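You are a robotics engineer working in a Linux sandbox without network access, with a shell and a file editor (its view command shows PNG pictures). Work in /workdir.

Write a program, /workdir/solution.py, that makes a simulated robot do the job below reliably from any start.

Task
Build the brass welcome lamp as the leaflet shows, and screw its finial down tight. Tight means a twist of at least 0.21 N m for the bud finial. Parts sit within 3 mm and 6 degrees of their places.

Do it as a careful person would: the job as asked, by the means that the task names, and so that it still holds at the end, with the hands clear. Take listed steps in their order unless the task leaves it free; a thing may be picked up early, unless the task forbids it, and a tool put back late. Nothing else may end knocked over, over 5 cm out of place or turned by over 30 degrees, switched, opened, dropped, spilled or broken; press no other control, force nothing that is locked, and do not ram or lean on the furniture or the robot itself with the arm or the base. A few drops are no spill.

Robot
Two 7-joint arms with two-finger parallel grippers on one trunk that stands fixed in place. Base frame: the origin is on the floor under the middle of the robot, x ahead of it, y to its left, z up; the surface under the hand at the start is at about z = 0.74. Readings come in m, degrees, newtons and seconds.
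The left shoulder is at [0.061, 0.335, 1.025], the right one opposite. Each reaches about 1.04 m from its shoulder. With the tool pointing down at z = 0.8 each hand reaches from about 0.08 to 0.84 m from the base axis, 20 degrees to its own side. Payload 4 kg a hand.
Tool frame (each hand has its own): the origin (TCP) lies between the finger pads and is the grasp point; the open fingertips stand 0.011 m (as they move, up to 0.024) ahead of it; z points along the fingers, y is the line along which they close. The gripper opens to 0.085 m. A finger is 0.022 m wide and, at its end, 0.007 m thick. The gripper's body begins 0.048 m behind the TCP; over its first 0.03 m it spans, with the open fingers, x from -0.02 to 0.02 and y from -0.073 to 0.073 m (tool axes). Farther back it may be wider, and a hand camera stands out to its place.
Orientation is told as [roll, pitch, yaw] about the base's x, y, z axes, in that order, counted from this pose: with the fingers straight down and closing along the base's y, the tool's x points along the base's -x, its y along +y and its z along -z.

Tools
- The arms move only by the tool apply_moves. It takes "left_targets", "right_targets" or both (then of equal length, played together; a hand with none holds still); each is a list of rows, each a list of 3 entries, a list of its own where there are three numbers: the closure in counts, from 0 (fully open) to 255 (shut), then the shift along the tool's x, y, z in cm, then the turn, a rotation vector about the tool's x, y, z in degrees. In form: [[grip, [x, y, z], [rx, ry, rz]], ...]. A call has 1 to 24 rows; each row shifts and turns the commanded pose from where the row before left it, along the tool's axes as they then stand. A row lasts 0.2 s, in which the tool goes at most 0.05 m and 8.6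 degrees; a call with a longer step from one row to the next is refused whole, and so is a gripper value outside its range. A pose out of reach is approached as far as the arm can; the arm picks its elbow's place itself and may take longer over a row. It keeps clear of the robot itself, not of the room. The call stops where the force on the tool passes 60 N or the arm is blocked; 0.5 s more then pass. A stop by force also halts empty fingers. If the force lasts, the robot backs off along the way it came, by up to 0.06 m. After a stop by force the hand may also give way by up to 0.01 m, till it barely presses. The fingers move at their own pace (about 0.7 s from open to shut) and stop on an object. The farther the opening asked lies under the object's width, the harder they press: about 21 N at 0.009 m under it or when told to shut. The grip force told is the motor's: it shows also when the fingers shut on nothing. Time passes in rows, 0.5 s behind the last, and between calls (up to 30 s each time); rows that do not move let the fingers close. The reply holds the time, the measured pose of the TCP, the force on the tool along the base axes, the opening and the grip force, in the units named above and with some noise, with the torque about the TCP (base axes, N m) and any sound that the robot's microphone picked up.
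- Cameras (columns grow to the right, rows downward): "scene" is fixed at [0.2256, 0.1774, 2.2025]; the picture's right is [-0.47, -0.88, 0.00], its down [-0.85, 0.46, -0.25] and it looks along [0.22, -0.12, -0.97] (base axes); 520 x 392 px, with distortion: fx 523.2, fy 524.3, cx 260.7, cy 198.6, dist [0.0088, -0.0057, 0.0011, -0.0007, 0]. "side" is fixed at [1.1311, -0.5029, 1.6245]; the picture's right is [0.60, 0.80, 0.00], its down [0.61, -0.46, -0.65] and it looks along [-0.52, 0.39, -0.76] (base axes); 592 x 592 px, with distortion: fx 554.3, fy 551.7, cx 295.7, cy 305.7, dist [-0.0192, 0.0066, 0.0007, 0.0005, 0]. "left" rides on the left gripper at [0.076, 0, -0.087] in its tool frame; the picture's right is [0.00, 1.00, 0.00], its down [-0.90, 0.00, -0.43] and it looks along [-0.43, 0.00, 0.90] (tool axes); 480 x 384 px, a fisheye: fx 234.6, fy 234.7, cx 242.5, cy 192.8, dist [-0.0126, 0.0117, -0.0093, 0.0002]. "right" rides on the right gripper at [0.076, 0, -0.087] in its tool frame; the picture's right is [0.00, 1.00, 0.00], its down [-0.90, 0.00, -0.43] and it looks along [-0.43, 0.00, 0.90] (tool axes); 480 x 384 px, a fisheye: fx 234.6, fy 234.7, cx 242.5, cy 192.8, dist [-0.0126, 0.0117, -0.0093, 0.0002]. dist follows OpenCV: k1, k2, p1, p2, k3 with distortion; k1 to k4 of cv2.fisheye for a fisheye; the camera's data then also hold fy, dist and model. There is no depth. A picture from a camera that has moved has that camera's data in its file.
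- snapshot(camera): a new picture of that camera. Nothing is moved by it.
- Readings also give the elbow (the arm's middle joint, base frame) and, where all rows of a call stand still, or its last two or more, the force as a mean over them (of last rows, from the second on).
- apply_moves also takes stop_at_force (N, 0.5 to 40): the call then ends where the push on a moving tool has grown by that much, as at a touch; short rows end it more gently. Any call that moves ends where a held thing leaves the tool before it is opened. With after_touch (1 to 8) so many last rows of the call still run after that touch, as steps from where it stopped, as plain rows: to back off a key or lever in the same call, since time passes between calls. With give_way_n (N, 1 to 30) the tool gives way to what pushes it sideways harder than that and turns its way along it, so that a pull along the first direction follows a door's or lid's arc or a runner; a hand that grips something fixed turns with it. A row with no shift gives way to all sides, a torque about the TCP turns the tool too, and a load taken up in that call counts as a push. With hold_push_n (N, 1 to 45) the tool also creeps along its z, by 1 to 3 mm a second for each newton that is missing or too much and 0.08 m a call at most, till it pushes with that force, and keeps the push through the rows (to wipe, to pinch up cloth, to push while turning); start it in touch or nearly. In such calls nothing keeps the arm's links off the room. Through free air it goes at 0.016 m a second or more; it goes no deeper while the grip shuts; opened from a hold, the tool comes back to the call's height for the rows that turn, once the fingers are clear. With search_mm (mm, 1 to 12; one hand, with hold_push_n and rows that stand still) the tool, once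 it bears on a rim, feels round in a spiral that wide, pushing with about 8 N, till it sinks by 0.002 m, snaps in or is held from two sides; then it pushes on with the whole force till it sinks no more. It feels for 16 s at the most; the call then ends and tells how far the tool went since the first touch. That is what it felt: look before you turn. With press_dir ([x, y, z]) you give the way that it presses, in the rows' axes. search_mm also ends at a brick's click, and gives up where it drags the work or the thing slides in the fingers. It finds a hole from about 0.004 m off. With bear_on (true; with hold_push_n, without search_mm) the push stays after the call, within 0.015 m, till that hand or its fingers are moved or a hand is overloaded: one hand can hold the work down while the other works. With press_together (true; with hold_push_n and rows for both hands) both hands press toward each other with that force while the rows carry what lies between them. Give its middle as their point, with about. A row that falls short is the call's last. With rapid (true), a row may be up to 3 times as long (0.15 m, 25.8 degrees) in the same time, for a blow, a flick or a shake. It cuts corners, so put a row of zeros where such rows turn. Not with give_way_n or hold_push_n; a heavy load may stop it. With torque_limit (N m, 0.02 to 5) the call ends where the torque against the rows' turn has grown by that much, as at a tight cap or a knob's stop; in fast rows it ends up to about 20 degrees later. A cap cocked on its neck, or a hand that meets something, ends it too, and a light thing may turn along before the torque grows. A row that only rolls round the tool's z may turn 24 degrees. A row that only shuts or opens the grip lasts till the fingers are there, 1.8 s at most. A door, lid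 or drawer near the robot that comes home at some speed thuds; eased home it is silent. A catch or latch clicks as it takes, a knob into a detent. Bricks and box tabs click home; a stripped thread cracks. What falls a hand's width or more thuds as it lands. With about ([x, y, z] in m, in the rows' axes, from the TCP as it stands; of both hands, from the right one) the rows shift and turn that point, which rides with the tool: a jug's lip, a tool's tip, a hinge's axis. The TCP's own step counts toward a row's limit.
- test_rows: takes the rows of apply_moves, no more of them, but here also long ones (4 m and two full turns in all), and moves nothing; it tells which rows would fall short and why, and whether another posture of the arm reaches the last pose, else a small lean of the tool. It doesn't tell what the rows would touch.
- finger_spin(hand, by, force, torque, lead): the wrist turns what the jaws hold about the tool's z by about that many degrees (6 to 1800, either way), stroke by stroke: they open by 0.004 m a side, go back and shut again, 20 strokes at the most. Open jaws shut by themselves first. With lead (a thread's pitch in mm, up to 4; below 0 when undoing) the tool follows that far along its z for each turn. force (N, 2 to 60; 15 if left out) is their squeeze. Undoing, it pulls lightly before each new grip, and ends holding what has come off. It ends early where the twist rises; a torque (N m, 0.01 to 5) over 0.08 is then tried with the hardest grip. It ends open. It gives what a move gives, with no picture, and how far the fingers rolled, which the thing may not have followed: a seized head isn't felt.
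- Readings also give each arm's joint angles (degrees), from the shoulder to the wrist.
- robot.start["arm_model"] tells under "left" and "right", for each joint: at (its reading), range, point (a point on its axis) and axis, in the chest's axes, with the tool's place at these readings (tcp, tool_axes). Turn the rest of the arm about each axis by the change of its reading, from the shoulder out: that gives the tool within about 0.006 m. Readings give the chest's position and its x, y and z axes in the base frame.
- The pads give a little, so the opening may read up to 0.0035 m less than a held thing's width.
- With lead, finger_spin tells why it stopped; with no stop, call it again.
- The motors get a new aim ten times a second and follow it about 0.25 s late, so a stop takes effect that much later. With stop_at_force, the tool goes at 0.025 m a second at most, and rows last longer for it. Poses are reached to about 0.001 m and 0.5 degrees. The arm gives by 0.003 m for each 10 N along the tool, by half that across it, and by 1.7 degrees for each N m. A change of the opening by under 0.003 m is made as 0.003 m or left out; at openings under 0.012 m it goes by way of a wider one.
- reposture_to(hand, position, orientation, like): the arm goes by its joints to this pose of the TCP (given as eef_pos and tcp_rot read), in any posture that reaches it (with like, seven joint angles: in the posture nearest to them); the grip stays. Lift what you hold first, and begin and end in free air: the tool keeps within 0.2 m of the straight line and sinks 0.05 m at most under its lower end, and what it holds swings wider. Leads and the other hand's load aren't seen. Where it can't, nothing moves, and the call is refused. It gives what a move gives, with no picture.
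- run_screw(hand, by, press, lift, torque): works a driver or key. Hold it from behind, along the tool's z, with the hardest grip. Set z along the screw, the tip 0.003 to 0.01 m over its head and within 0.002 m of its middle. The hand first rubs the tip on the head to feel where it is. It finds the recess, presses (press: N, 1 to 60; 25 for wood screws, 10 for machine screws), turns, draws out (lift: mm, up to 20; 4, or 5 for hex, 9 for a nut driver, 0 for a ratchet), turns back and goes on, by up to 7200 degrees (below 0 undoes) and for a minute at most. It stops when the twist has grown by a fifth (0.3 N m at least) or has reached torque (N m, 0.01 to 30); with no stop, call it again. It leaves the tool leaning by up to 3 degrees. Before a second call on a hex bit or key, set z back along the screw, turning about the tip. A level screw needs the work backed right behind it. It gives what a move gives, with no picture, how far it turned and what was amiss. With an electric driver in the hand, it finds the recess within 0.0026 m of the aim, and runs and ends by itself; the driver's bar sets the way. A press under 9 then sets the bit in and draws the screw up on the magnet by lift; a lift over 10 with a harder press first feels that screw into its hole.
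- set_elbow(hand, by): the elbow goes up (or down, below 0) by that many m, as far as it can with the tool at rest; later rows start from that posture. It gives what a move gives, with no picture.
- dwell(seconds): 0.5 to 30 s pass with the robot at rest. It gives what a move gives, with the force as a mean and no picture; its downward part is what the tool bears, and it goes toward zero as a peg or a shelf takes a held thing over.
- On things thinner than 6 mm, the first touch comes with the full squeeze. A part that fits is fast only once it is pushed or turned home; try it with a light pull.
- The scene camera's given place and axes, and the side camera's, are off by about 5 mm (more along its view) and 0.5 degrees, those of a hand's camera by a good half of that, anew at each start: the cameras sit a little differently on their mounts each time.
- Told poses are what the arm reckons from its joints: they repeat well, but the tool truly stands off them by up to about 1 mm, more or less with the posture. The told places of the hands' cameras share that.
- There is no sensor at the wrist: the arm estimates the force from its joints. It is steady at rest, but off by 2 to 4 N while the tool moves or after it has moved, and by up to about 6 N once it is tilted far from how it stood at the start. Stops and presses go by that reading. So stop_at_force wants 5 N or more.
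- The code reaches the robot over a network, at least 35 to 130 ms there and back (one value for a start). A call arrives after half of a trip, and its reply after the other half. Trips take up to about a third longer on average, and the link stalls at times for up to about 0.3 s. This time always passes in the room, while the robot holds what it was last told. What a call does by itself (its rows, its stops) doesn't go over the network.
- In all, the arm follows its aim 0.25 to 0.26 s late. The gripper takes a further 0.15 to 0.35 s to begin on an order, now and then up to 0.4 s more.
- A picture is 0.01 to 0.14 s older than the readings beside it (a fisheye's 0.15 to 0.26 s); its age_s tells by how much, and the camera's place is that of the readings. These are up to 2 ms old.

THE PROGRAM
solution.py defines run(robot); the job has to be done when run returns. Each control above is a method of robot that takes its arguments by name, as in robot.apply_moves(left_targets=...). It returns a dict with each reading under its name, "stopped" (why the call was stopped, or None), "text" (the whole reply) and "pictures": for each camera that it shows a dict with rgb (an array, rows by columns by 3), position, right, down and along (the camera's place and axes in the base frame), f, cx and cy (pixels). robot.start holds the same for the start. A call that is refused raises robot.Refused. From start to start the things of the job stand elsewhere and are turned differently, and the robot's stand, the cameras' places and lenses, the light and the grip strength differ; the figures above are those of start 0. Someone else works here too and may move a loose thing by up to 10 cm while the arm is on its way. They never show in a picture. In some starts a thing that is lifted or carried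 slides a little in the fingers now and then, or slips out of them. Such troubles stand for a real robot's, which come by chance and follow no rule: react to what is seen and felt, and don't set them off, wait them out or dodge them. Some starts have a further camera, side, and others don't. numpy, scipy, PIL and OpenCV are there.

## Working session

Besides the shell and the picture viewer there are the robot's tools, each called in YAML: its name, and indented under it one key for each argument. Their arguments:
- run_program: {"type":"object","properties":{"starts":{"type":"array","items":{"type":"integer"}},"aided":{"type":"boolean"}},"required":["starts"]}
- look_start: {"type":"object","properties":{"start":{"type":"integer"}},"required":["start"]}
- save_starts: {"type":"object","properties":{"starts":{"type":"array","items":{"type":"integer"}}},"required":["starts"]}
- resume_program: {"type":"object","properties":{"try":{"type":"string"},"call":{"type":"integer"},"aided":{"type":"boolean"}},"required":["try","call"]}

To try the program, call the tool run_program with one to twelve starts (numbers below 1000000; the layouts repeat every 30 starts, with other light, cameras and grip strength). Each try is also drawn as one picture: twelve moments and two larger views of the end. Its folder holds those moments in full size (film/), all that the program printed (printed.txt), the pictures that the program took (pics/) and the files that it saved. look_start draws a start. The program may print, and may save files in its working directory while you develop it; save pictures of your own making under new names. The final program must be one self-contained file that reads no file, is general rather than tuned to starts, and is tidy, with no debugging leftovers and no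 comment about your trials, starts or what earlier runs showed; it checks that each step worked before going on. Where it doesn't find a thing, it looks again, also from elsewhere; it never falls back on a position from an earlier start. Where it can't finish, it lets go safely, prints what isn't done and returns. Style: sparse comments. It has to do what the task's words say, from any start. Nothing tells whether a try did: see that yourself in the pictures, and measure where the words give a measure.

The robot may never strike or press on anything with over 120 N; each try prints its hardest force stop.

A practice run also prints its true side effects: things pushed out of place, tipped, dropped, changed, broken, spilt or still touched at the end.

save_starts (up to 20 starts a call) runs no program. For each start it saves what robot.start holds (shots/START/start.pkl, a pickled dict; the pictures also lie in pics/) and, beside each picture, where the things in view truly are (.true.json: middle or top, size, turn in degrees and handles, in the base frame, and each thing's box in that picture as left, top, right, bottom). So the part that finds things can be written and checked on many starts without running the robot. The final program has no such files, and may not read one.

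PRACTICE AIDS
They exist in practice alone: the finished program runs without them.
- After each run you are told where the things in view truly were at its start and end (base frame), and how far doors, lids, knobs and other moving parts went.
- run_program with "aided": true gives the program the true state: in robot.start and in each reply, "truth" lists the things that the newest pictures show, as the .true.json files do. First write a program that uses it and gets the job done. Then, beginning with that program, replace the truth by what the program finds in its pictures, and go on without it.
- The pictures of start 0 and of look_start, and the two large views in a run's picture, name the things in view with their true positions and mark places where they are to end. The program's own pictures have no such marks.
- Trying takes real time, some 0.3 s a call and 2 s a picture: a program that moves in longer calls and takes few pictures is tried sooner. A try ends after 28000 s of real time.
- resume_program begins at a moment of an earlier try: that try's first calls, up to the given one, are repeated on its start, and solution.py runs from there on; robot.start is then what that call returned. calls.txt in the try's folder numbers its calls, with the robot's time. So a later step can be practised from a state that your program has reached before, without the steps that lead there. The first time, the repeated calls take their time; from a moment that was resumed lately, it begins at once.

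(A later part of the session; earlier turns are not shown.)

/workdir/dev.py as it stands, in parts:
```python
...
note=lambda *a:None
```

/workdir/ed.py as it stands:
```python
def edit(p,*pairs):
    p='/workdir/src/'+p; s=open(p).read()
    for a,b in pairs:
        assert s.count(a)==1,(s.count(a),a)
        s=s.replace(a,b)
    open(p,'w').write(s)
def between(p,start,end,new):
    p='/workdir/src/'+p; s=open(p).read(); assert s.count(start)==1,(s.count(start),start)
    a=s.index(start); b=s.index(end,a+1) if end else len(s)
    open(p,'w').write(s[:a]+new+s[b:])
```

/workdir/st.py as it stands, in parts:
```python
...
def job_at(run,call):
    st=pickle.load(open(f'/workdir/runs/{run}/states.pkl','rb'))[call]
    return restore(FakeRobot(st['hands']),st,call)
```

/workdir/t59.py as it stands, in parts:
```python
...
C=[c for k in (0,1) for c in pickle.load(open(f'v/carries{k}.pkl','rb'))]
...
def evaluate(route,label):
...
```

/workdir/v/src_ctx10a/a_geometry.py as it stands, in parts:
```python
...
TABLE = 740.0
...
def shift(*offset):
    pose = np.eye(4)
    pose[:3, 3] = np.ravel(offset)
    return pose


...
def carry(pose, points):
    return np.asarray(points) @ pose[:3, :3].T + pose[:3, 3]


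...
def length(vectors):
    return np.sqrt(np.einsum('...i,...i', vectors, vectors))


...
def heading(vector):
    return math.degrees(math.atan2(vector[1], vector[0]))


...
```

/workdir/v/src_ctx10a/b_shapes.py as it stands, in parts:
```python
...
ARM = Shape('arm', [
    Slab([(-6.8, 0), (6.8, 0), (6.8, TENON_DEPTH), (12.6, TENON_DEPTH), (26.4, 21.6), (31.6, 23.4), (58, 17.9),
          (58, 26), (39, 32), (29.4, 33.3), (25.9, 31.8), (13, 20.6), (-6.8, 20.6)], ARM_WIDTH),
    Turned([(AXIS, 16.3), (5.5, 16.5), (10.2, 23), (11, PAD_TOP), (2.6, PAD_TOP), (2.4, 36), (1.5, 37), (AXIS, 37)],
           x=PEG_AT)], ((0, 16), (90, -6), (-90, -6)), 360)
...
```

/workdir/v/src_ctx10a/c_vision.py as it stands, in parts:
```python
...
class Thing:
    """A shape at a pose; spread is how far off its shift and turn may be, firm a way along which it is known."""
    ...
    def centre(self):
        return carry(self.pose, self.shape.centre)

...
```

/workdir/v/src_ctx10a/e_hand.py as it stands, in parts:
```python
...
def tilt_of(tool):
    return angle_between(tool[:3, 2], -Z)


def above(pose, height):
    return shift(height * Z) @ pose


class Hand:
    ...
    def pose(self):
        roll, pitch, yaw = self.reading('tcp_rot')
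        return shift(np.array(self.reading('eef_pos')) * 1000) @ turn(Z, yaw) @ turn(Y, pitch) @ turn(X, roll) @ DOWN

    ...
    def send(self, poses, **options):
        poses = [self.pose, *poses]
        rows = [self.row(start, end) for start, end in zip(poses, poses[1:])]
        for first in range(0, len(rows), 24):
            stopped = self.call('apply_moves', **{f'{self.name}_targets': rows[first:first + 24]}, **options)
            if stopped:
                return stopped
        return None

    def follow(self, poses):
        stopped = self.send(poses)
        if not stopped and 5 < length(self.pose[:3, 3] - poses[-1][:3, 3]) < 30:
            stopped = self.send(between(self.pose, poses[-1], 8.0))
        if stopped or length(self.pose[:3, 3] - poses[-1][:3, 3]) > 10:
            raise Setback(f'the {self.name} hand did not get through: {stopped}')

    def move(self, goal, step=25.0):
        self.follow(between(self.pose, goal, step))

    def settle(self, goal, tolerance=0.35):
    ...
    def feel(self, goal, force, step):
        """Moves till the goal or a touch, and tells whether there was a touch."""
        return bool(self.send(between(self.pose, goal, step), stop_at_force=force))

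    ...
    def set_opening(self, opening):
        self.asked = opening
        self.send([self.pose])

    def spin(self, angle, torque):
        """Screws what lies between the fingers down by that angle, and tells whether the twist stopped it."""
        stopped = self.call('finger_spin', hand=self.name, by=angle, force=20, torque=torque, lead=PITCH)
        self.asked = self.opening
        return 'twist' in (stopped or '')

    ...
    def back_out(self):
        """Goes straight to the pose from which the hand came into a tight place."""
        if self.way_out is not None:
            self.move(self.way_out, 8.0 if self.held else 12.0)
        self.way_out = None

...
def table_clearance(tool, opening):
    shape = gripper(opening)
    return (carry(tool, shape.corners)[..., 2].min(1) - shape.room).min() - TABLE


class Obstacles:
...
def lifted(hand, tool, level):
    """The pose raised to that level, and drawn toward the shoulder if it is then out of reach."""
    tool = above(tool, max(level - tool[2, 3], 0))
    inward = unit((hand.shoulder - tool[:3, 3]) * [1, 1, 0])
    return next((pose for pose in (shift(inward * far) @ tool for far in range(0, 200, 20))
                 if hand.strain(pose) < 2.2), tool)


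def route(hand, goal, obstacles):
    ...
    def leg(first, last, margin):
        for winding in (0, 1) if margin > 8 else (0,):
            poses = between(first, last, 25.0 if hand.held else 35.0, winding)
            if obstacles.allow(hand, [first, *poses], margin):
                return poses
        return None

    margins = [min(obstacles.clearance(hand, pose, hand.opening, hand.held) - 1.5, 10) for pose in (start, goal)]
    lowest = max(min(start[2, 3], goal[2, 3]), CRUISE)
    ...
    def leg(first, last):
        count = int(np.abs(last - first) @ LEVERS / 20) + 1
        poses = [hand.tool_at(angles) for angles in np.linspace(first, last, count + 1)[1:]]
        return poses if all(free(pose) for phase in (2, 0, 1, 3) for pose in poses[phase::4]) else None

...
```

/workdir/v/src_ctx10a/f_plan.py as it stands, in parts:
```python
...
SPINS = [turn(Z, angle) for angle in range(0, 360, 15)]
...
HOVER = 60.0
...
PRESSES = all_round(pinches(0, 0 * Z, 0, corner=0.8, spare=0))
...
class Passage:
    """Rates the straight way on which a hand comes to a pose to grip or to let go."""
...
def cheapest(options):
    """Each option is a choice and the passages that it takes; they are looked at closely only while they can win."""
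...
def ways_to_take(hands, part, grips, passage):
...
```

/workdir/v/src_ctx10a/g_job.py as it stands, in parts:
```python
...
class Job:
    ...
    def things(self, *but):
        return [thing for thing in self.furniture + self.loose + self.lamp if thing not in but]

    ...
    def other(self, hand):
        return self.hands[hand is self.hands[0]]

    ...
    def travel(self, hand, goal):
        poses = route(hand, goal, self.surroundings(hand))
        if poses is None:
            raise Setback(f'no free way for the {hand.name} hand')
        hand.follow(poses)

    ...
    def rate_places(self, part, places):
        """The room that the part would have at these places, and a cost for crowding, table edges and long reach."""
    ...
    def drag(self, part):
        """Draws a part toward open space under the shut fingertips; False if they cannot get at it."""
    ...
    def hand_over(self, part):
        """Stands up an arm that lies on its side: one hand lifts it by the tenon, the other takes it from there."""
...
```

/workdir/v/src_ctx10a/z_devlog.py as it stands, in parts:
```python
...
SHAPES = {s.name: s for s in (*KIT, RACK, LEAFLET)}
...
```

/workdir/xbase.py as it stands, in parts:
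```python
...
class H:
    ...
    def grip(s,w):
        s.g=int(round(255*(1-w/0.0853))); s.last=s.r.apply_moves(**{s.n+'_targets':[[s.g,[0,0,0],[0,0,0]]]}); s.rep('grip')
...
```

```bash
cd /workdir && python3 - <<'E'
from ed import *
edit('e_hand.py',("""        return None

    margins = [min(""","""        return None

    def ramped(poses):
        foot = lifted(hand, start, lowest)
        rise = leg(start, foot, margins[0])
        for count in range(len(poses) - 1, 0, -1) if rise else ():
            ramp = leg(foot, above(poses[count], -20), 10) and leg(foot, poses[count], 10)
            if ramp:
                return rise + ramp + poses[count + 1:]
        return poses

    margins = [min("""),("""        else:
            return poses

    def free(pose):""","""        else:
            return ramped(poses) if hand.held and level > lowest else poses

    def free(pose):"""))
E
cat > t60.py <<'E'
from t59 import *
R=evaluate(route,'ramp'); print((R[:,0]*R[:,3]).mean())
for n in SHAPES:
    k=[c['held'][0]==n for c in C]
    if any(k): print(n,R[k].mean(0))
for i in np.argsort(-R[:,0]*R[:,3])[:12]: c=C[i]; print(c['run'],c['held'][0],c['hand'],c['start'][:3,3].round(),c['goal'][:3,3].round(),c['table'][0],R[i])
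E
python3 t60.py
```

```text
ramp mean risk 0.156 max 0.338 height 186 rows 24.3; edge<20: 5, time 36.3
4.414581350447974
bell sleeve [  0.2   0.4 195.6  16.9 126.6]
large dish [  0.1   0.3 215.4  17.1 187.9]
ball sleeve [  0.2   0.3 202.2  13.7 133.4]
hub [  0.1   0.3 194.8  21.4 145.9]
arm [  0.1   0.3 169.5  29.8 109.9]
hub cap [  0.3   0.5 187.1  24.1  70.7]
spool sleeve [  0.2   0.4 198.6  18.8 104.1]
small dish [  0.1   0.2 187.6  20.3 174.2]
finial [  0.3   0.4 205.3  16.8  96.6]
oil cup [  0.1   0.4 185.8  26.6 155.2]
034_start56 oil cup left [481. -79. 835.] [477. 112. 951.] [ 430. -615.] [  1.    1.  229.4 114.   -1.7]
033_start43 arm right [452. -86. 839.] [620.   9. 935.] [ 382. -669.] [  0.5   1.  209.5 104.   15.6]
032_start49 oil cup left [505. -21. 835.] [536. 190. 952.] [ 382. -573.] [  0.3   0.9 229.3 155.  108.2]
032_start42 arm right [410. 105. 836.] [536.  50. 934.] [ 331. -465.] [  0.3   0.4 195.  134.   66.9]
034_start54 arm left [372. -93. 836.] [472.  99. 934.] [ 283. -618.] [  0.4   1.  194.   91.   25.3]
032_start47 oil cup left [577. 201. 837.] [564. -56. 953.] [ 382. -570.] [  0.2   0.7 238.4 146.  147. ]
034_start56 arm right [ 458. -310.  839.] [505.  67. 935.] [ 430. -615.] [  0.8   1.  190.2  30.   34. ]
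033_start51 hub cap left [394. 164. 823.] [ 510.   46. 1013.] [ 331. -525.] [  0.5   1.  184.3  44.   19.8]
033_start44 arm right [ 681. -189.  838.] [539. 107. 935.] [ 430. -570.] [  0.3   0.9 204.4  67.   82.8]
034_start53 hub cap left [392. 166. 823.] [ 534.   81. 1012.] [ 331. -522.] [  0.4   1.  198.2  47.    4.6]
034_start56 hub cap left [487. 485. 823.] [ 533.   36. 1013.] [ 430. -615.] [  0.5   1.  190.5  45.   59.8]
033_start44 arm left [ 495. -121.  838.] [580.  96. 934.] [ 430. -570.] [  0.3   0.6 182.   72.   52.7]
```

```bash
cd /workdir && python3 - <<'E'
from ed import *
between('g_job.py','    def drag(self, part):','    def hand_over(self, part):','''    def drag(self, part):
        """Draws a part toward open space with the shut fingertips behind it, or else on it; False if neither works."""
        ways = np.array([spin[:3, 0] for spin in SPINS])
        way = ways[self.rate_places(part, (part.centre + 50 * ways)[:, :2])[1].argmin()]
        points = carry(part.pose, part.shape.skin)
        apart = length(points[:, :2] - part.centre[:2])
        points = points[apart < apart.min() + 9]
        places = [(back / 50, (*(part.centre - back * way)[:2], TABLE + 1.5)) for back in range(20, 70, 10)]
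        places.append((3.0, (*points[:, :2].mean(0), points[:, 2].max() + 2)))
        coming, leaving = (Passage(self.things(part), own, HOVER, 2.0) for own in ([part], []))
        options = []
        for extra, place in places:
            pull = shift(way * (40 + length(place[:2] - part.centre[:2])))
            for cost, plan, passages in ways_to_take(self.hands, Thing(part.shape, shift(*place)), PRESSES, coming):
                tool = plan.part.pose @ plan.grip.pose
                passages.append((leaving, plan.hand, pull @ tool, Z, 0, 0))
                options.append((cost + extra, (plan.hand, tool, plan.way, pull), passages))
        _, choice = cheapest(options)
        if choice is None:
            return False
        hand, tool, way_in, pull = choice
        note('DRAG', part.shape.name, part.centre, hand.name, tool[:3, 3], pull[:3, 3], round(tilt_of(tool)))  #DEV
        self.park(self.other(hand))
        hand.set_opening(0)
        self.travel(hand, shift(way_in * HOVER) @ tool)
        hand.way_out = hand.pose
        if not hand.feel(tool, 6, 3.0):
            hand.feel(above(tool, max(1.5 - table_clearance(tool, 0), -10)), 6, 0.7)
        hand.move(above(hand.pose, -min(2.5, table_clearance(hand.pose, 0) - 1)), 1.0)
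        hand.feel(pull @ hand.pose, 25, 4.0)
        hand.way_out = above(hand.pose, HOVER)
        hand.back_out()
        return True

''')
E
sed -n '/def drag/,/def hand_over/p' src/g_job.py | tail -5; cat > t61.py <<'E'
from st import *
import dev
class Stop(Exception): pass
for run,call in (('038_start104',1164),):
    job=job_at(run,call); p=[p for p in job.loose if p.shape is ARM][0]; print(p.centre,heading(p.pose[:3,0]))
    def park(h): raise Stop
    job.park=park; t0=time.time()
    try: print(job.drag(p))
    except Stop: print(time.time()-t0)
E
python3 t61.py; cat build.py
```

```text
        hand.way_out = above(hand.pose, HOVER)
        hand.back_out()
        return True

    def hand_over(self, part):
[ 852.8 -251.7  748. ] 100.82570862903245
DRAG arm [ 852.8 -251.7  748. ] right [ 844.3 -253.6  779.5] [-44.2 -11.8   0. ] 20
0.2728574275970459
import glob,sys,re
final='final' in sys.argv
out=''
for f in sorted(glob.glob('/workdir/src/*.py')):
    s=open(f).read()
    if final:
        if s.startswith('#DEVFILE'): continue
        s=''.join(l.replace('#FINAL ','') for l in s.splitlines(True) if '#DEV' not in l)
    out+=s+('' if s.endswith('\n\n') else '\n')
for extra in sys.argv[1:]:
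    if extra.endswith('.py'): out+=open(extra).read()
if 'resume' in sys.argv:
    import pickle,base64,zlib
    run,call=sys.argv[sys.argv.index('resume')+1:][:2]; call=int(call)
    st=pickle.load(open(f'/workdir/runs/{run}/states.pkl','rb'))[call]
    out=out.replace('    job = Job(robot)\n','    job = restore(robot, STATE, %d)\n'%call)
    out+='\nimport base64, zlib\nSTATE = pickle.loads(zlib.decompress(base64.b64decode(%r)))\n'%base64.b64encode(zlib.compress(pickle.dumps(st)))
out=re.sub(r'\n{4,}','\n\n\n',out).rstrip()+'\n'
open('/workdir/solution.py','w').write(out); compile(out,'solution.py','exec'); print(len(out.splitlines()),'lines')
```

```bash
cd /workdir && sed -i 's/\[:2\], TABLE + 1.5)) for back/[:2], TABLE + 5)) for back/' src/g_job.py && python3 t61.py && grep -n 'STEP arm\|BOLDER' runs/038_start104/log.txt | tail -32 | head -14; grep -c . runs/038_start104/calls.txt; sed -n '1036,1042p' runs/038_start104/calls.txt | cut -c1-150
```

```text
[ 852.8 -251.7  748. ] 100.82570862903245
DRAG arm [ 852.8 -251.7  748. ] right [ 864.9 -253.8  768.4] [-58.  -15.5   0. ] 40
0.18352246284484863
1197:STEP arm call 1101 cpu 404 clock 1863 MB 334
1198:BOLDER 1.5
1199:STEP arm call 1101 cpu 404 clock 1863 MB 334
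1200:BOLDER 3.0
1201:STEP arm call 1101 cpu 404 clock 1863 MB 334
1202:BOLDER 4.5
1263:STEP arm call 1164 cpu 431 clock 1978 MB 340
1264:BOLDER 0.0
1265:STEP arm call 1164 cpu 431 clock 1978 MB 340
1266:BOLDER 1.5
1267:STEP arm call 1164 cpu 431 clock 1978 MB 340
1268:BOLDER 3.0
1269:STEP arm call 1164 cpu 432 clock 1978 MB 340
1270:BOLDER 4.5
1355
1036 1552.4 s apply_moves
1037 1553.2 s apply_moves
1038 1553.3 s snapshot
1039 1580.2 s apply_moves
1040 1583.6 s apply_moves
1041 1588.4 s apply_moves
1042 1591.1 s apply_moves
```

```bash
cd /workdir && python3 build.py resume 038_start104 1038
```

```text
2221 lines
```

resume_program:
  try: "038_start104"
  call: 1038
  aided: true

```text
start 104: the program ran to its end; ended at 3019 s after 899 calls; force stops 0; side effects: none; picture: runs/039_start104/film.png
truly, at the start (base frame, m): lamp foot middle [0.676, 0.024, 0.858], turned -92.0 degrees; bell sleeve middle [0.946, 0.356, 0.758], turned -68.0 degrees; large drip dish middle [0.785, 0.235, 0.749], turned 75.0 degrees; ball sleeve middle [0.586, 0.171, 0.76], turned -7.0 degrees; arm hub middle [0.587, 0.426, 0.752], turned 43.0 degrees; lamp arm middle [0.711, -0.084, 0.75], turned 17.0 degrees; oil cup middle [0.855, -0.142, 0.753], turned 104.0 degrees; lamp arm middle [0.679, -0.198, 0.75], turned -96.0 degrees; oil cup middle [0.533, -0.037, 0.753], turned 151.0 degrees; lamp arm middle [0.489, -0.128, 0.75], turned -136.0 degrees; oil cup middle [0.707, -0.483, 0.753], turned 88.0 degrees; lamp arm middle [0.593, -0.28, 0.765], turned 0.0 degrees; oil cup middle [0.47, 0.046, 0.753], turned -90.0 degrees; lamp arm middle [0.792, -0.237, 0.75], turned 154.0 degrees; oil cup middle [0.619, -0.097, 0.753], turned 115.0 degrees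; lamp arm middle [0.567, -0.367, 0.761], turned 119.0 degrees
truly, at the end (base frame, m): lamp foot middle [0.546, 0.066, 0.858], turned -88.0 degrees; bell sleeve middle [0.547, 0.065, 0.785], turned -142.0 degrees; large drip dish middle [0.547, 0.065, 0.812], turned 82.0 degrees; ball sleeve middle [0.546, 0.066, 0.841], turned 3.0 degrees; arm hub middle [0.547, 0.065, 0.873], turned 43.0 degrees; lamp arm middle [0.49, 0.083, 0.883], turned 163.0 degrees; oil cup middle [0.631, 0.04, 0.906], turned -118.0 degrees; lamp arm middle [0.534, 0.122, 0.883], turned 102.0 degrees; oil cup middle [0.528, 0.151, 0.906], turned 0.0 degrees; lamp arm middle [0.59, 0.105, 0.883], turned 43.0 degrees; oil cup middle [0.461, 0.092, 0.906], turned 106.0 degrees; lamp arm middle [0.56, 0.007, 0.883], turned -77.0 degrees; oil cup middle [0.611, 0.126, 0.906], turned -94.0 degrees; lamp arm middle [0.603, 0.048, 0.883], turned -16.0 degrees; oil cup middle [0.481, 0.005, 0.906], turned 172.0 degrees; lamp arm middle [0.503, 0.024, 0.883], turned -137.0 degrees
The lamp is built and its finial is tight.
```

```bash
cd /workdir; grep -v '^ \.' runs/039_start104/log.txt | grep -E '^(DROP|SETBACK|SET ASIDE|HAND OVER|DRAG|BOLDER|TIGHT)' | cut -c1-170; grep -A8 DRAG runs/039_start104/log.txt | cut -c1-150 | head -12; grep '^survey' runs/039_start104/log.txt | grep -o "('arm[^)]*)" | head
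```

```text
BOLDER 4.5
DRAG arm [ 850.2 -254.1  747.9] right [ 866.5 -248.9  770. ] [-58.  -15.5   0. ] 20
SETBACK the arm lies where neither hand can take it 
BOLDER 0.0
BOLDER 1.5
BOLDER 3.0
BOLDER 4.5
DRAG arm [ 807.2 -264.   748.3] right [ 824.3 -263.2  770. ] [-60.   0.   0.] 20
SETBACK the arm lies where neither hand can take it 
HAND OVER [ 761.4 -265.8  747.9] right (array([ 580., -120.,  850.]), Grip(pose=array([[ 1. ,  0. ,  0. , 62.2],
SET ASIDE finial [821.2  18.3 756. ] to [624.5 418. ] left (32, 46.0, 0.7302479338842974) can_add tilt 90 0
TIGHT True -0.8953404992545302
SETBACK the right hand lost what it held 
DRAG arm [ 850.2 -254.1  747.9] right [ 866.5 -248.9  770. ] [-58.  -15.5   0. ] 20
 .1040 r appl 1  t1556 [ 599.6 -529.4 1044.5] F [0.9 0.7 0.4] w0.0 M [-0.04, 0.32, -0.11] q [-11  39 -22  52  13  91  62] [-20  38   0  52   0  90  70
 .1041 r appl 15  t1560 [ 866.7 -248.6  830.6] F [-0.3 -0.1  0.1] w0.0 M [0.25, 0.1, -0.07]   
 .1042 r appl 21 {'stop_at_force': 6} t1565 [ 865.5 -248.3  769.6] F [0.3 0.3 1.4] w0.0 M [0.2, 0.28, -0.12]   
 .1043 r appl 3 {'stop_at_force': 6} t1566 [ 866.9 -248.9  768.7] F [-0.1  0.7  0.5] w0.0 M [-0.16, 0.16, 0.08]   
 .1044 r appl 1  t1567 [ 866.9 -248.8  767.8] F [0.  0.4 0.4] w0.0 M [0.02, 0.27, 0.12]   
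 .1045 r appl 15 {'stop_at_force': 25} t1570 [ 809.4 -264.   767.6] F [ 0.1  0.3 -0.5] w0.0 M [-0.07, 0.17, 0.01]   
 .1046 r appl 5  t1572 [ 809.3 -264.   828.1] F [ 0.1 -0.6  0.6] w0.0 M [0.13, 0.21, 0.0]   
SETBACK the arm lies where neither hand can take it 
--
DRAG arm [ 807.2 -264.   748.3] right [ 824.3 -263.2  770. ] [-60.   0.   0.] 20
 .1103 r appl 1  t1663 [ 600.4 -564.9 1044.6] F [1.4 0.4 1.3] w0.0 M [0.04, 0.36, -0.12] q [-16  41 -20  48  13  93  59] [-23  41   0  47   0  92  67]
('arm', 807, -264, 748, 0.72, 92)
('arm', 761, -266, 748, 0.63, 90)
```

```bash
cd /workdir && cat src/a_geometry.py src/b_shapes.py
```

```text
"""Builds the brass welcome lamp. Lengths are in mm, angles in degrees, poses are 4x4 matrices."""
import collections
import contextlib
import copy
import functools
import itertools
import math

import cv2
import numpy as np
from scipy import ndimage
from scipy.linalg import block_diag
from scipy.spatial import cKDTree
from scipy.spatial.transform import Rotation

TABLE = 740.0
X, Y, Z = np.eye(3)


# ---------------------------------------------------------------- geometry

def shift(*offset):
    pose = np.eye(4)
    pose[:3, 3] = np.ravel(offset)
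    return pose


def turn(axis, angle):
    pose = np.eye(4)
    pose[:3, :3] = cv2.Rodrigues(np.asarray(axis, float) * math.radians(angle))[0]
    return pose


def inverse(pose):
    back = np.eye(4)
    back[:3, :3] = pose[:3, :3].T
    back[:3, 3] = -pose[:3, :3].T @ pose[:3, 3]
    return back


def carry(pose, points):
    return np.asarray(points) @ pose[:3, :3].T + pose[:3, 3]


def uncarry(pose, points):
    return (np.asarray(points) - pose[:3, 3]) @ pose[:3, :3]


def length(vectors):
    return np.sqrt(np.einsum('...i,...i', vectors, vectors))


def unit(vectors):
    return vectors / (length(vectors)[..., None] + 1e-12)


def heading(vector):
    return math.degrees(math.atan2(vector[1], vector[0]))


def wrap(angle, period=360.0):
    return (angle + period / 2) % period - period / 2


def angle_between(a, b):
    return math.degrees(math.acos(np.clip(unit(a) @ unit(b), -1, 1)))


def rotation_of(pose):
    return np.degrees(Rotation.from_matrix(pose[:3, :3]).as_rotvec())


def nudged(pose, step, pivot):
    """The pose shifted by step[:3] and turned by step[3:] about the pivot, in the outer axes."""
    return shift(pivot + step[:3]) @ turn(step[3:], 1) @ shift(-pivot) @ pose


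def step_between(old, new, centre):
    return np.r_[carry(new, centre) - carry(old, centre), rotation_of(new @ inverse(old))]


def box_distance(points, low, high):
    gap = np.maximum(low - points, points - high)
    return length(np.maximum(gap, 0)) + np.minimum(gap.max(-1), 0)


def lattice(low, high, spacing):
    axes = [np.linspace(a, b, int((b - a) / spacing) + 2) for a, b in zip(low, high)]
    return np.stack(np.meshgrid(*axes), -1).reshape(-1, len(axes))


def between(start, end, step=25.0, winding=0):
    """Poses on the straight way to the end; the turn is split into a tilt and a twist about the vertical."""
    axes, change = shift(-start[:3, 3]) @ start, end @ inverse(start)
    _, _, z, w = Rotation.from_matrix(change[:3, :3]).as_quat()
    twist = wrap(2 * math.degrees(math.atan2(z, w)))
    tilt = rotation_of(turn(Z, -twist) @ change)
    twist -= math.copysign(360, twist) * winding
    way = end[:3, 3] - start[:3, 3]
    count = math.ceil(max(length(way) / step, math.hypot(twist, length(tilt)) / min(8.0, step), 0.1))
    return [shift(start[:3, 3] + share * way) @ turn(Z, share * twist) @ turn(tilt, share) @ axes
            for share in np.arange(1, count + 1) / count]

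# ---------------------------------------------------------------- shapes of the things

class Outline:
    """A closed anticlockwise polygon with a table of signed distances to it."""
    CELL, RIM = 0.25, 10.0

    def __init__(self, corners):
        self.corners = np.array(corners, float)
        self.low = self.corners.min(0) - self.RIM
        self.high = self.corners.max(0) + self.RIM
        axes = [np.arange(a, b + 2 * self.CELL, self.CELL) for a, b in zip(self.low, self.high)]
        grid = np.stack(np.meshgrid(*axes, indexing='ij'), -1)
        nearest, inside = np.full(grid.shape[:2], 1e9), np.zeros(grid.shape[:2], bool)
        for a, b in zip(self.corners, np.roll(self.corners, -1, 0)):
            side, offset = b - a, grid - a
            if max(abs(a[0]), abs(b[0])) > 0.02:
                part = np.clip(offset @ side / (side @ side), 0, 1)
                nearest = np.minimum(nearest, length(offset - part[..., None] * side))
            if side[1]:
                crosses = (a[1] > grid[..., 1]) != (b[1] > grid[..., 1])
                inside ^= crosses & (offset[..., 0] < offset[..., 1] * side[0] / side[1])
        self.table = np.where(inside, -nearest, nearest).astype(np.float32)

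    def distance(self, u, v):
        cu, cv = np.clip(u, self.low[0], self.high[0]), np.clip(v, self.low[1], self.high[1])
        i = ((cu - self.low[0]) / self.CELL + 0.5).astype(int)
        j = ((cv - self.low[1]) / self.CELL + 0.5).astype(int)
        return self.table[i, j] + np.hypot(u - cu, v - cv)


class Turned:
    """A body of revolution about z; a corner's third number is the depth of the lobes there."""

    def __init__(self, profile, lobes=0, x=0.0):
        self.profile = np.array([(*corner, 0)[:3] for corner in profile], float)
        self.lobes, self.x = lobes, x
        self.outline = Outline(self.profile[:, :2])

    def distance(self, points):
        x, y = points[..., 0] - self.x, points[..., 1]
        radius = np.hypot(x, y)
        if self.lobes:
            plain = self.profile[self.profile[:, 2] == 0, 0].max()
            outer, _, depth = self.profile[self.profile[:, 0].argmax()]
            radius = radius - np.cos(self.lobes * np.arctan2(y, x)) * np.interp(radius, (plain, outer), (0, depth))
        return self.outline.distance(radius, points[..., 2])

    def rings(self, count):
        angle = np.arange(count) * 2 * np.pi / count
        radius = self.profile[:, :1] + self.profile[:, 2:] * np.cos(self.lobes * angle)
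        height = np.broadcast_to(self.profile[:, 1:2], radius.shape)
        return np.stack([self.x + radius * np.cos(angle), radius * np.sin(angle), height], -1)

    def edges(self):
        """Both ends of each mesh edge and the normals of the two faces that meet in it."""
        grid = self.rings(96 if self.profile[:, 0].max() > 35 else 48)
        onward, around = np.roll(grid, -1, 0), np.roll(grid, -1, 1)
        normal = unit(np.cross(around - onward, np.roll(around, -1, 0) - grid))
        both = ([grid, around, np.roll(normal, 1, 0), normal], [onward, grid, np.roll(normal, 1, 1), normal])
        edges = np.concatenate([np.stack(part, 2).reshape(-1, 4, 3) for part in both])
        return edges[np.hypot(edges[:, :2, 0] - self.x, edges[:, :2, 1]).max(1) > 0.1]


class Slab:
    """A polygon in x and z drawn out along y."""

    def __init__(self, corners, width, y=0.0):
        self.outline, self.width, self.y = Outline(corners), width, y

    def distance(self, points):
        flat = self.outline.distance(points[..., 0], points[..., 2])
        across = np.abs(points[..., 1] - self.y) - self.width / 2
        return np.hypot(np.maximum(flat, 0), np.maximum(across, 0)) + np.minimum(np.maximum(flat, across), 0)

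    def edges(self):
        corner = np.insert(self.outline.corners, 1, self.y, 1)
        onward, half = np.roll(corner, -1, 0), Y * self.width / 2
        normal = unit(np.cross(Y, onward - corner))
        face = np.broadcast_to(Y, normal.shape)
        parts = ([corner + half, onward + half, normal, face], [onward - half, corner - half, normal, -face],
                 [corner - half, corner + half, np.roll(normal, 1, 0), normal])
        return np.concatenate([np.stack(part, 1) for part in parts])


class Shape:
    """Solids, the ways they rest on a table (roll, pitch), and the turn about z that changes nothing."""

    def __init__(self, name, solids, rests=((0, 0),), period=0.0, marks=()):
        self.name, self.solids, self.period = name, solids, period
        edges = np.concatenate([solid.edges() for solid in solids])
        edges = np.concatenate([edges, np.reshape(marks, (-1, 4, 3))])
        pieces = np.ceil(length(edges[:, 1] - edges[:, 0]) / 2.6).astype(int)
        share = np.concatenate([(np.arange(n) + 0.5) / n for n in pieces])[:, None]
        edges, pieces = np.repeat(edges, pieces, 0), np.repeat(pieces, pieces)
        points = edges[:, 0] + share * (edges[:, 1] - edges[:, 0])
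        bare = self.distance(points) > -0.3
        self.points, self.faces = points[bare], edges[bare, 2:]
        self.along = ((edges[:, 1] - edges[:, 0]) / pieces[:, None])[bare]
        self.sharp = np.einsum('ni,ni->n', self.faces[:, 0], self.faces[:, 1]) < 0.55
        self.brass = (np.hypot(*self.points[:, :2].T) > BORE + 0.5) | (period == 360)
        self.low, self.high = self.points.min(0), self.points.max(0)
        self.centre = (self.low + self.high) / 2
        self.radius = length(self.points - self.centre).max()
        self.skin = self.sample_skin(max(3.0, self.radius / 35))
        self.rests = [self.lying(turn(Y, pitch) @ turn(X, roll)) for roll, pitch in rests]

    def distance(self, points):
        return np.min([solid.distance(points) for solid in self.solids], 0)

    def sample_skin(self, spacing):
        grid = lattice(self.low, self.high, spacing)
        points = np.concatenate([self.points, grid[np.abs(self.distance(grid) + 0.7) < 1.0]])
        return points[np.unique(np.floor(points / spacing), axis=0, return_index=True)[1]]

    def lying(self, tilt):
        """The pose with that tilt whose lowest point is at height 0 and whose centre is over the origin."""
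        centre = carry(tilt, self.centre)
        return shift(-centre[0], -centre[1], -carry(tilt, self.points)[:, 2].min()) @ tilt


def sleeve(profile, lobes=0):
    return Turned([(BORE, 0), *profile, (BORE, profile[-1][1])], lobes)


def pitched(*angles):
    return [(0, angle) for angle in angles]


def slot_rims():
    corners = [(SLOT_AT + a * SLOT_LENGTH / 2, b * SLOT_WIDTH / 2, HUB_DECK)
               for a, b in ((-1, -1), (1, -1), (1, 1), (-1, 1))]
    rims = [carry(turn(Z, angle), corners) for angle in range(0, 360, 60)]
    return [(a, b, Z, unit(np.cross(Z, b - a))) for rim in rims for a, b in zip(rim, np.roll(rim, -1, 0))]


AXIS = 0.01
BORE = 4.5
ROD_RADIUS, ROD_TOP, PITCH, FOOT_DECK = 4.0, 236.0, 1.0, 28.0
HUB_DECK, SLOT_AT, SLOT_LENGTH, SLOT_WIDTH = 17.5, 26.5, 15.0, 7.6
TENON_HEIGHT, TENON_DEPTH, ARM_WIDTH = 20.6, 13.5, 6.6
PEG_AT, PAD_TOP = 62.2, 28.0

FOOT = Shape('foot', [
    Turned([(AXIS, 0), (65.7, 0), (65.7, 4.8), (58.5, 7.9), (57.5, 15), (25, 22.7), (25, FOOT_DECK),
            (AXIS, FOOT_DECK)]),
    Turned([(AXIS, 20), (ROD_RADIUS, 20), (ROD_RADIUS, ROD_TOP - 1), (3, ROD_TOP), (AXIS, ROD_TOP)])])
BELL = Shape('bell sleeve', [sleeve([(22.5, 0), (22.8, 8.4), (16.6, 14.5), (11.6, 27.2), (14.6, 31), (14.8, 35)])],
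             pitched(0, 12, 107, 180))
LARGE_DISH = Shape('large dish', [sleeve([(13, 0), (47, 0.8), (60, 4.3), (70.5, 11.2, 2.9), (68.9, 11.5, 2.9), (58, 7),
                                          (44, 3.5), (13, 3), (13, 18)], 16)], pitched(0, 180), 22.5)
BALL = Shape('ball sleeve', [sleeve([(13, 0), (13, 4), (10.1, 6), (19.2, 13.6), (19.2, 26.4), (10.1, 34), (13, 36),
                                     (13, 40)])], pitched(0, 67, 90))
HUB = Shape('hub', [sleeve([(37, 0), (37, 2), (39, 7), (39, 14), (37.7, HUB_DECK), (13.8, HUB_DECK), (13.8, 25)])],
            pitched(0, 90, 180), 60, slot_rims())
CAP = Shape('hub cap', [sleeve([(31.3, 0), (31.5, 7.6), (17.5, 10.8), (13.8, 14)])], pitched(0, 90, 180))
SPOOL = Shape('spool sleeve', [sleeve([(14, 0), (14, 4), (9, 7.2), (9, 19.4), (11.7, 21), (11.7, 24.6), (9, 26.2),
                                       (9, 38.4), (14, 41.6), (14, 45.6)])], pitched(0, 90))
SMALL_DISH = Shape('small dish', [sleeve([(13, 0), (31, 1.5), (40.5, 7), (44.3, 14.6, 2.1), (43, 14.8, 2.1), (38, 9),
                                          (28, 4.5), (13, 3.5), (13, 19.7)], 6)], pitched(0, 180), 60)
FINIAL = Shape('finial', [Turned([(4, 0), (14, 0), (14, 3.2), (10.8, 3.4), (16.1, 12), (15.8, 22.8), (4, 37.5),
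                                  (0.7, 48), (AXIS, 48), (AXIS, 14), (4, 14)])], pitched(0, 90, 127))
CUP = Shape('oil cup', [Turned([(3.7, 0), (10.8, 0), (10.8, 2.5), (7.8, 5.5), (8.5, 9.8), (18, 15.4), (19.4, 26),
                                (17.7, 26), (16.5, 17), (8, 14), (AXIS, 14), (AXIS, 11), (3.7, 11)])],
            pitched(0, 63, 85, 180))
ARM = Shape('arm', [
    Slab([(-6.8, 0), (6.8, 0), (6.8, TENON_DEPTH), (12.6, TENON_DEPTH), (26.4, 21.6), (31.6, 23.4), (58, 17.9),
          (58, 26), (39, 32), (29.4, 33.3), (25.9, 31.8), (13, 20.6), (-6.8, 20.6)], ARM_WIDTH),
    Turned([(AXIS, 16.3), (5.5, 16.5), (10.2, 23), (11, PAD_TOP), (2.6, PAD_TOP), (2.4, 36), (1.5, 37), (AXIS, 37)],
           x=PEG_AT)], ((0, 16), (90, -6), (-90, -6)), 360)
RACK = Shape('rack', [Slab([(-50, 0), (50, 0), (50, 6), (40, 6), (40, 24), (24, 24), (24, 6), (-16.5, 6), (-16.5, 20),
                            (-50, 20)], 240)], period=360)
LEAFLET = Shape('leaflet', [Slab([(0, 0), (190, 0), (165, 258), (157, 258)], 424)], period=360)
PAD = [(-11, -40), (11, -40), (11, 7), (9.8, 9.7), (7, 10.9), (-7, 10.9), (-9.8, 9.7), (-11, 7)]
PAD_BACK = [(-7.5, -40), (7.5, -40), (7.5, 2), (-7.5, 2)]
FINGERS = Shape('open fingers', [Slab(corners, width, side * y) for side in (-1, 1)
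                                 for corners, width, y in ((PAD, 6.6, 45.95), (PAD_BACK, 10, 50.8))])
KIT = {FOOT: 1, BELL: 1, LARGE_DISH: 1, BALL: 1, HUB: 1, ARM: 6, CAP: 1, SPOOL: 1, SMALL_DISH: 1, FINIAL: 1, CUP: 6}
```

```bash
cd /workdir && cat src/c_vision.py
```

```text
# ---------------------------------------------------------------- the hand's own shape

FULL_OPENING = 85.3


def tip_depth(opening):
    return math.sqrt(57.15 ** 2 - (opening / 2 - 5.35) ** 2) - 32.4


class Gripper:
    """The hand as boxes in the tool frame, each with the room that it should be given."""

    def __init__(self, opening):
        tip, side = tip_depth(opening), opening / 2
        paired = [((-11, side, tip - 38), (11, side + 7.5, tip), 0),
                  ((-9, side + 3, tip - 38), (9, side + 14, tip - 5), 0),
                  ((-18, side + 2, tip - 52), (18, side + 17, tip - 33), 1),
                  ((-18, 8, -70), (18, side * 0.3 + 62, tip - 44), 1)]
        boxes = paired + [((a, -e, c), (d, -b, f), room) for (a, b, c), (d, e, f), room in paired]
        boxes += [((-20, -45, -100), (20, 45, -48), 2), ((-38, -38, -170), (38, 38, -80), 2),
                  ((-54, -16, -118), (-30, 16, -82), 2), ((-46, -46, -330), (46, 46, -140), 6),
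                  ((38, -46, -172), (82, 46, -138), 5), ((38, -16, -140), (99, 16, -92), 3),
                  ((64, -16, -100), (92, 16, -82), 3)]
        self.lows, self.highs, self.room = (np.array(column, float) for column in zip(*boxes))
        self.corners = np.array([list(itertools.product(*zip(*box))) for box in zip(self.lows, self.highs)])
        self.centre, self.radius = np.array([0, 0, -150.0]), 200.0

    def distance(self, points):
        return box_distance(points[..., None, :], self.lows, self.highs).min(-1)

    def skin(self):
        points = np.concatenate([lattice(low, high, 7.0) for low, high in zip(self.lows, self.highs)])
        return points[self.distance(points) > -0.5]

    def hides(self, points, eye, margin):
        """Which of these tool frame points lie behind the fingers, seen from the eye."""
        reach = 1 / (points - eye + 1e-9)[:, None]
        a, b = (self.lows[:9] - margin - eye) * reach, (self.highs[:9] + margin - eye) * reach
        enters, leaves = np.minimum(a, b).max(-1), np.maximum(a, b).min(-1)
        return ((enters < leaves) & (enters < 1) & (leaves > 0)).any(1)


def gripper(opening, known={}):
    key = round(2 * opening) / 2
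    if key not in known:
        known[key] = Gripper(key)
    return known[key]


# ---------------------------------------------------------------- pictures

BRASS_HUE = 0.155


def colour_maps(rgb):
    """How yellow and how red each pixel is, whatever its brightness."""
    smooth = cv2.GaussianBlur(np.asarray(rgb, np.float32), (0, 0), 0.8)
    total = smooth.sum(-1) + 20
    return smooth @ np.float32([-0.24, 1, -0.76]) / total, (smooth[..., 0] - smooth[..., 2]) / total


class Camera:
    """A hand's camera: its place in the tool frame as told and as calibrated, and how it renders colours."""

    def __init__(self, picture, tool):
        pose = shift(np.array(picture['position']) * 1000)
        left, _, right = np.linalg.svd(np.array([picture['right'], picture['down'], picture['along']]).T)
        pose[:3, :3] = left @ right
        self.told = self.pose = inverse(tool) @ pose
        self.focal = np.array([picture['f'], picture['fy']])
        self.middle = np.array([picture['cx'], picture['cy']])
        self.distortion = np.r_[picture['dist'][::-1], 1]
        self.size = np.array(np.shape(picture['rgb'])[1::-1])
        self.table_hue, self.saturation = 0.0, 1.0

    def balance(self, pictures):
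        """Learns the hues of the table and of brass from pictures that show both."""
        hues = []
        for rgb in pictures:
            hue, red = colour_maps(rgb)
            hues.append(hue[(red > 0.03) & (rgb.mean(-1) > 50)])
        hues = np.concatenate(hues)
        self.table_hue = np.median(hues)
        hues = hues - self.table_hue
        self.saturation = np.median(hues[hues > 0.65 * np.percentile(hues, 99.5)]) / BRASS_HUE


class View:
    """A fisheye picture with the tool's pose, the fingers and what they held when it was taken."""

    def __init__(self, rgb, camera, tool, fingers, held=None):
        self.rgb, self.camera, self.tool, self.fingers, self.held = rgb, camera, tool, fingers, held

    def colours(self):
        hue, red = colour_maps(self.rgb)
        return (hue - self.camera.table_hue) / self.camera.saturation, red / self.camera.saturation

    def maps(self):
        """Brightness, yellowness, and how much each pixel looks like brass."""
        rgb = cv2.GaussianBlur(self.rgb.astype(np.float32), (0, 0), 0.55)
        brass = np.clip((self.colours[0] - 0.04) / 0.075, 0, 1)
        return np.dstack([rgb.mean(-1), rgb @ np.float32([-0.36, 1.5, -1.14]), brass]).astype(np.float32)

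    @property
    def eye(self):
        return carry(self.tool, self.camera.pose[:3, 3])

    def in_tool_frame(self):
        view = copy.copy(self)
        view.maps, view.tool, view.held = self.maps, np.eye(4), None
        return view

    def project(self, points):
        camera = self.camera
        local = uncarry(self.tool @ camera.pose, points)
        aside = np.hypot(local[..., 0], local[..., 1]) + 1e-9
        angle = np.arctan2(aside, local[..., 2])
        bent = angle * np.polyval(camera.distortion, angle * angle)
        return local[..., :2] * (bent / aside)[..., None] * camera.focal + camera.middle

    def sees(self, points, margin=2.0):
        pixels = self.project(points)
        shown = ((pixels >= 3) & (pixels <= self.camera.size - 4)).all(-1)
        shown &= length(pixels - self.camera.middle) < 1.02 * self.camera.focal[0]
        eye = self.camera.pose[:3, 3]
        if self.fingers:
            shown[shown] = ~self.fingers.hides(uncarry(self.tool, points[shown]), eye, margin)
        if self.held:
            local = uncarry(self.tool, points[shown])
            shown[shown] = ~self.held.pierced(local, unit(eye - local), -margin)
        return shown


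def read(image, pixels, smooth=cv2.INTER_LINEAR):
    return cv2.remap(image, pixels.astype(np.float32), None, smooth, borderMode=cv2.BORDER_REPLICATE)


# ---------------------------------------------------------------- fitting shapes to edges

RESTING = np.array([20, 20, 0.4, 0.2, 0.2, 30])
LYING = np.array([20, 20, 0.8, 6, 6, 30])
LOOSE = np.array([20, 20, 8, 15, 15, 30.0])


class Thing:
    """A shape at a pose; spread is how far off its shift and turn may be, firm a way along which it is known."""

    def __init__(self, shape, pose, spread=RESTING, firm=np.zeros(3)):
        self.shape, self.pose, self.spread, self.firm = shape, pose, spread, firm

    @property
    def centre(self):
        return carry(self.pose, self.shape.centre)

    @property
    def stiffness(self):
        """How firmly a fit holds on to the present pose; a round thing never spins."""
        spin = self.pose[:3, 2] * (self.shape.period == 0)
        return np.diag(self.spread ** -2.0) + block_diag(np.outer(self.firm, self.firm), 100 * np.outer(spin, spin))

    def distance(self, points):
        return self.shape.distance(uncarry(self.pose, points))

    def pierced(self, starts, ways, depth, far=math.inf):
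        """Which rays of that length get at least that deep into the thing."""
        middle = np.einsum('ni,ni->n', self.centre - starts, ways)
        miss = length(starts + ways * middle[:, None] - self.centre)
        half = np.sqrt(np.maximum((self.shape.radius + 1) ** 2 - miss ** 2, 0))
        at, end = np.maximum(middle - half, 0), np.minimum(middle + half, far)
        hit, going = np.zeros(len(starts), bool), np.flatnonzero(end > at)
        starts, ways = uncarry(self.pose, starts), ways @ self.pose[:3, :3]
        while len(going):
            steps = at[going, None] + 1.1 * np.arange(6)
            gap = self.shape.distance(starts[going, None] + ways[going, None] * steps[..., None])
            hit[going] = gap.min(1) < -depth
            at[going] = steps[:, -1] + np.maximum(gap[:, -1] * 0.8, 1.1)
            going = going[~hit[going] & (at[going] < end[going])]
        return hit


class Edges:
    """The edges of a thing that one view should show, and where the picture has them."""

    def __init__(self, thing, view, others=(), creases=True, keep=None, most=260):
        self.thing, self.view = thing, view
        shape = thing.shape
        ways = unit(uncarry(thing.pose, view.eye) - shape.points)
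        front = np.einsum('nki,ni->nk', shape.faces, ways) > 0
        contour = front[:, 0] != front[:, 1]
        chosen = contour | (creases & shape.sharp & front.all(1))
        if keep is not None:
            chosen &= keep(shape.points)
        index = np.flatnonzero(chosen)
        span = length(np.cross(shape.along[index], ways[index]))
        index = index[span > 0.3 * length(shape.along[index])]
        index = index[view.sees(carry(thing.pose, shape.points[index]), 1.5)]
        stride = len(index) // (2 * most) + 1
        index = index[::stride]
        points = carry(thing.pose, shape.points[index])
        ways = unit(view.eye - points)
        across = unit(np.cross(shape.along[index] @ thing.pose[:3, :3].T, ways))
        outward = shape.faces[index].sum(1) @ thing.pose[:3, :3].T
        across *= np.where(np.einsum('ni,ni->n', across, outward) < 0, -1, 1)[:, None]
        shown = ~thing.pierced(points + 1.5 * ways + 0.15 * unit(outward), ways, 0.2)
        for other in others:
            if other is not thing:
                shown &= ~other.pierced(points + 3 * ways, ways, -0.6, length(view.eye - points))
        self.index, points, ways, across = index[shown], points[shown], ways[shown], across[shown]
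        self.across = across @ thing.pose[:3, :3]
        self.outer = (contour & shape.brass)[self.index] & ~thing.pierced(points + 1.2 * across, -ways, 0.0)
        for other in others:
            if not creases and other is not thing and other.shape in KIT:
                self.outer &= ~other.pierced(points + 1.2 * across, -ways, 0.0)
        pixels = length(np.cross(shape.along[self.index] @ thing.pose[:3, :3].T, ways)) * stride
        self.span = np.minimum(pixels * view.camera.focal[0] / length(view.eye - points), 4.0)

    def measure(self, reach, by_colour=False):
        """Sets the offset in pixels of each edge, its weight, and the pixels per mm across it."""
        pose, view = self.thing.pose, self.view
        self.points = carry(pose, self.thing.shape.points[self.index])
        across = self.across @ pose[:3, :3].T
        self.pixels = view.project(self.points)
        tangent = unit(view.project(self.points + 0.1 * self.thing.shape.along[self.index] @ pose[:3, :3].T)
                       - self.pixels)
        self.normal = np.stack([tangent[:, 1], -tangent[:, 0]], 1)
        gain = np.einsum('ni,ni->n', view.project(self.points + 0.1 * across) - self.pixels, self.normal) / 0.1
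        self.normal *= np.sign(gain)[:, None]
        self.gain = across * np.abs(gain)[:, None]
        self.offset, found = find_edges(view.maps, self.pixels, self.normal, reach, self.outer, by_colour)
        self.weight = self.span * found * (self.outer if by_colour else np.where(self.outer, 1.0, 0.6))

    def slopes(self, pivot):
        return np.hstack([self.gain, np.cross(self.points - pivot, self.gain) * math.radians(1)])

    def robust_weight(self, offset, scale):
        """Weights that ignore stray matches; a whole view is never trusted beyond about 0.3 pixels."""
        weight = self.weight * np.maximum(1 - (offset / scale) ** 2, 0) ** 2
        return weight * 25 / (25 + self.span.sum())


def find_edges(maps, pixels, normals, reach, outer, by_colour):
    if not len(pixels):
        return np.zeros(0), np.zeros(0)
    steps = np.arange(-math.ceil(2 * reach) - 2, math.ceil(2 * reach) + 3) * 0.5
    profile = read(maps, pixels[:, None] + normals[:, None] * steps[:, None], cv2.INTER_CUBIC)
    slope, steps = profile[:, 2:] - profile[:, :-2], steps[1:-1]
    if by_colour:
        response = np.maximum(-slope[..., 2], 0) * 40
    else:
        response = np.hypot(slope[..., 0], slope[..., 1])
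        response *= np.where(outer[:, None] & (slope[..., 2] > 0.08), 0.3, 1)
    inner = response[:, 1:-1]
    peak = (inner >= response[:, :-2]) & (inner > response[:, 2:])
    best = (np.sqrt(inner) * peak * np.exp(-0.5 * (steps[1:-1] / reach) ** 2)).argmax(1)
    rows = np.arange(len(pixels))
    before, top, after = (response[rows, best + k] for k in range(3))
    offset = steps[best + 1] + 0.25 * (before - after) / np.minimum(before - 2 * top + after, -1e-6)
    found = peak[rows, best] * np.clip((top - 2.5) / 6, 0, 1)
    return np.where(found > 0, offset, 0), found


def align(thing, edges, reach, prior, by_colour=False):
    """One robust least squares step of the thing's pose toward the edges found."""
    for part in edges:
        part.measure(reach, by_colour)
    pivot = thing.centre
    slopes = [part.slopes(pivot) for part in edges]
    pull = step_between(thing.pose, prior, thing.shape.centre)
    step, stiffness = np.zeros(6), thing.stiffness
    for scale in np.array([2.0, 1.3, 0.9, 0.7]) * reach:
        matrix, vector = stiffness, stiffness @ pull
        for part, slope in zip(edges, slopes):
            weight = part.robust_weight(part.offset - slope @ step, max(scale, 1.0))
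            matrix, vector = matrix + (slope.T * weight) @ slope, vector + (slope.T * weight) @ part.offset
        step = np.linalg.solve(matrix, vector)
    thing.pose = nudged(thing.pose, step, pivot)
    thing.doubt = np.sqrt(np.diag(np.linalg.inv(matrix)))  #DEV


def agreement(edges, tolerance, by_colour=False):
    """The share of the expected edges that the pictures show in the right place."""
    hits = expected = 0.0
    for part in edges:
        part.measure(2 * tolerance, by_colour)
        hits += part.weight @ np.exp(-0.5 * (part.offset / tolerance) ** 2)
        expected += part.span @ (part.outer if by_colour else np.where(part.outer, 1.0, 0.6))
    return hits / (expected + 10)


def fit(thing, views, others=(), coarse=(), fine=(2.5, 1.5, 1.5), keep=None):
    """Moves the thing onto its edges, first by colour alone, and tells how well they agree."""
    prior = thing.pose
    for reaches, by_colour in ((coarse, True), (fine, False)):
        for count, reach in enumerate(reaches):
            if count % 2 == 0:
                edges = [Edges(thing, view, others, not by_colour, keep) for view in views]
            align(thing, edges, reach, prior, by_colour)
    return agreement(edges, 0.8, not fine)
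```

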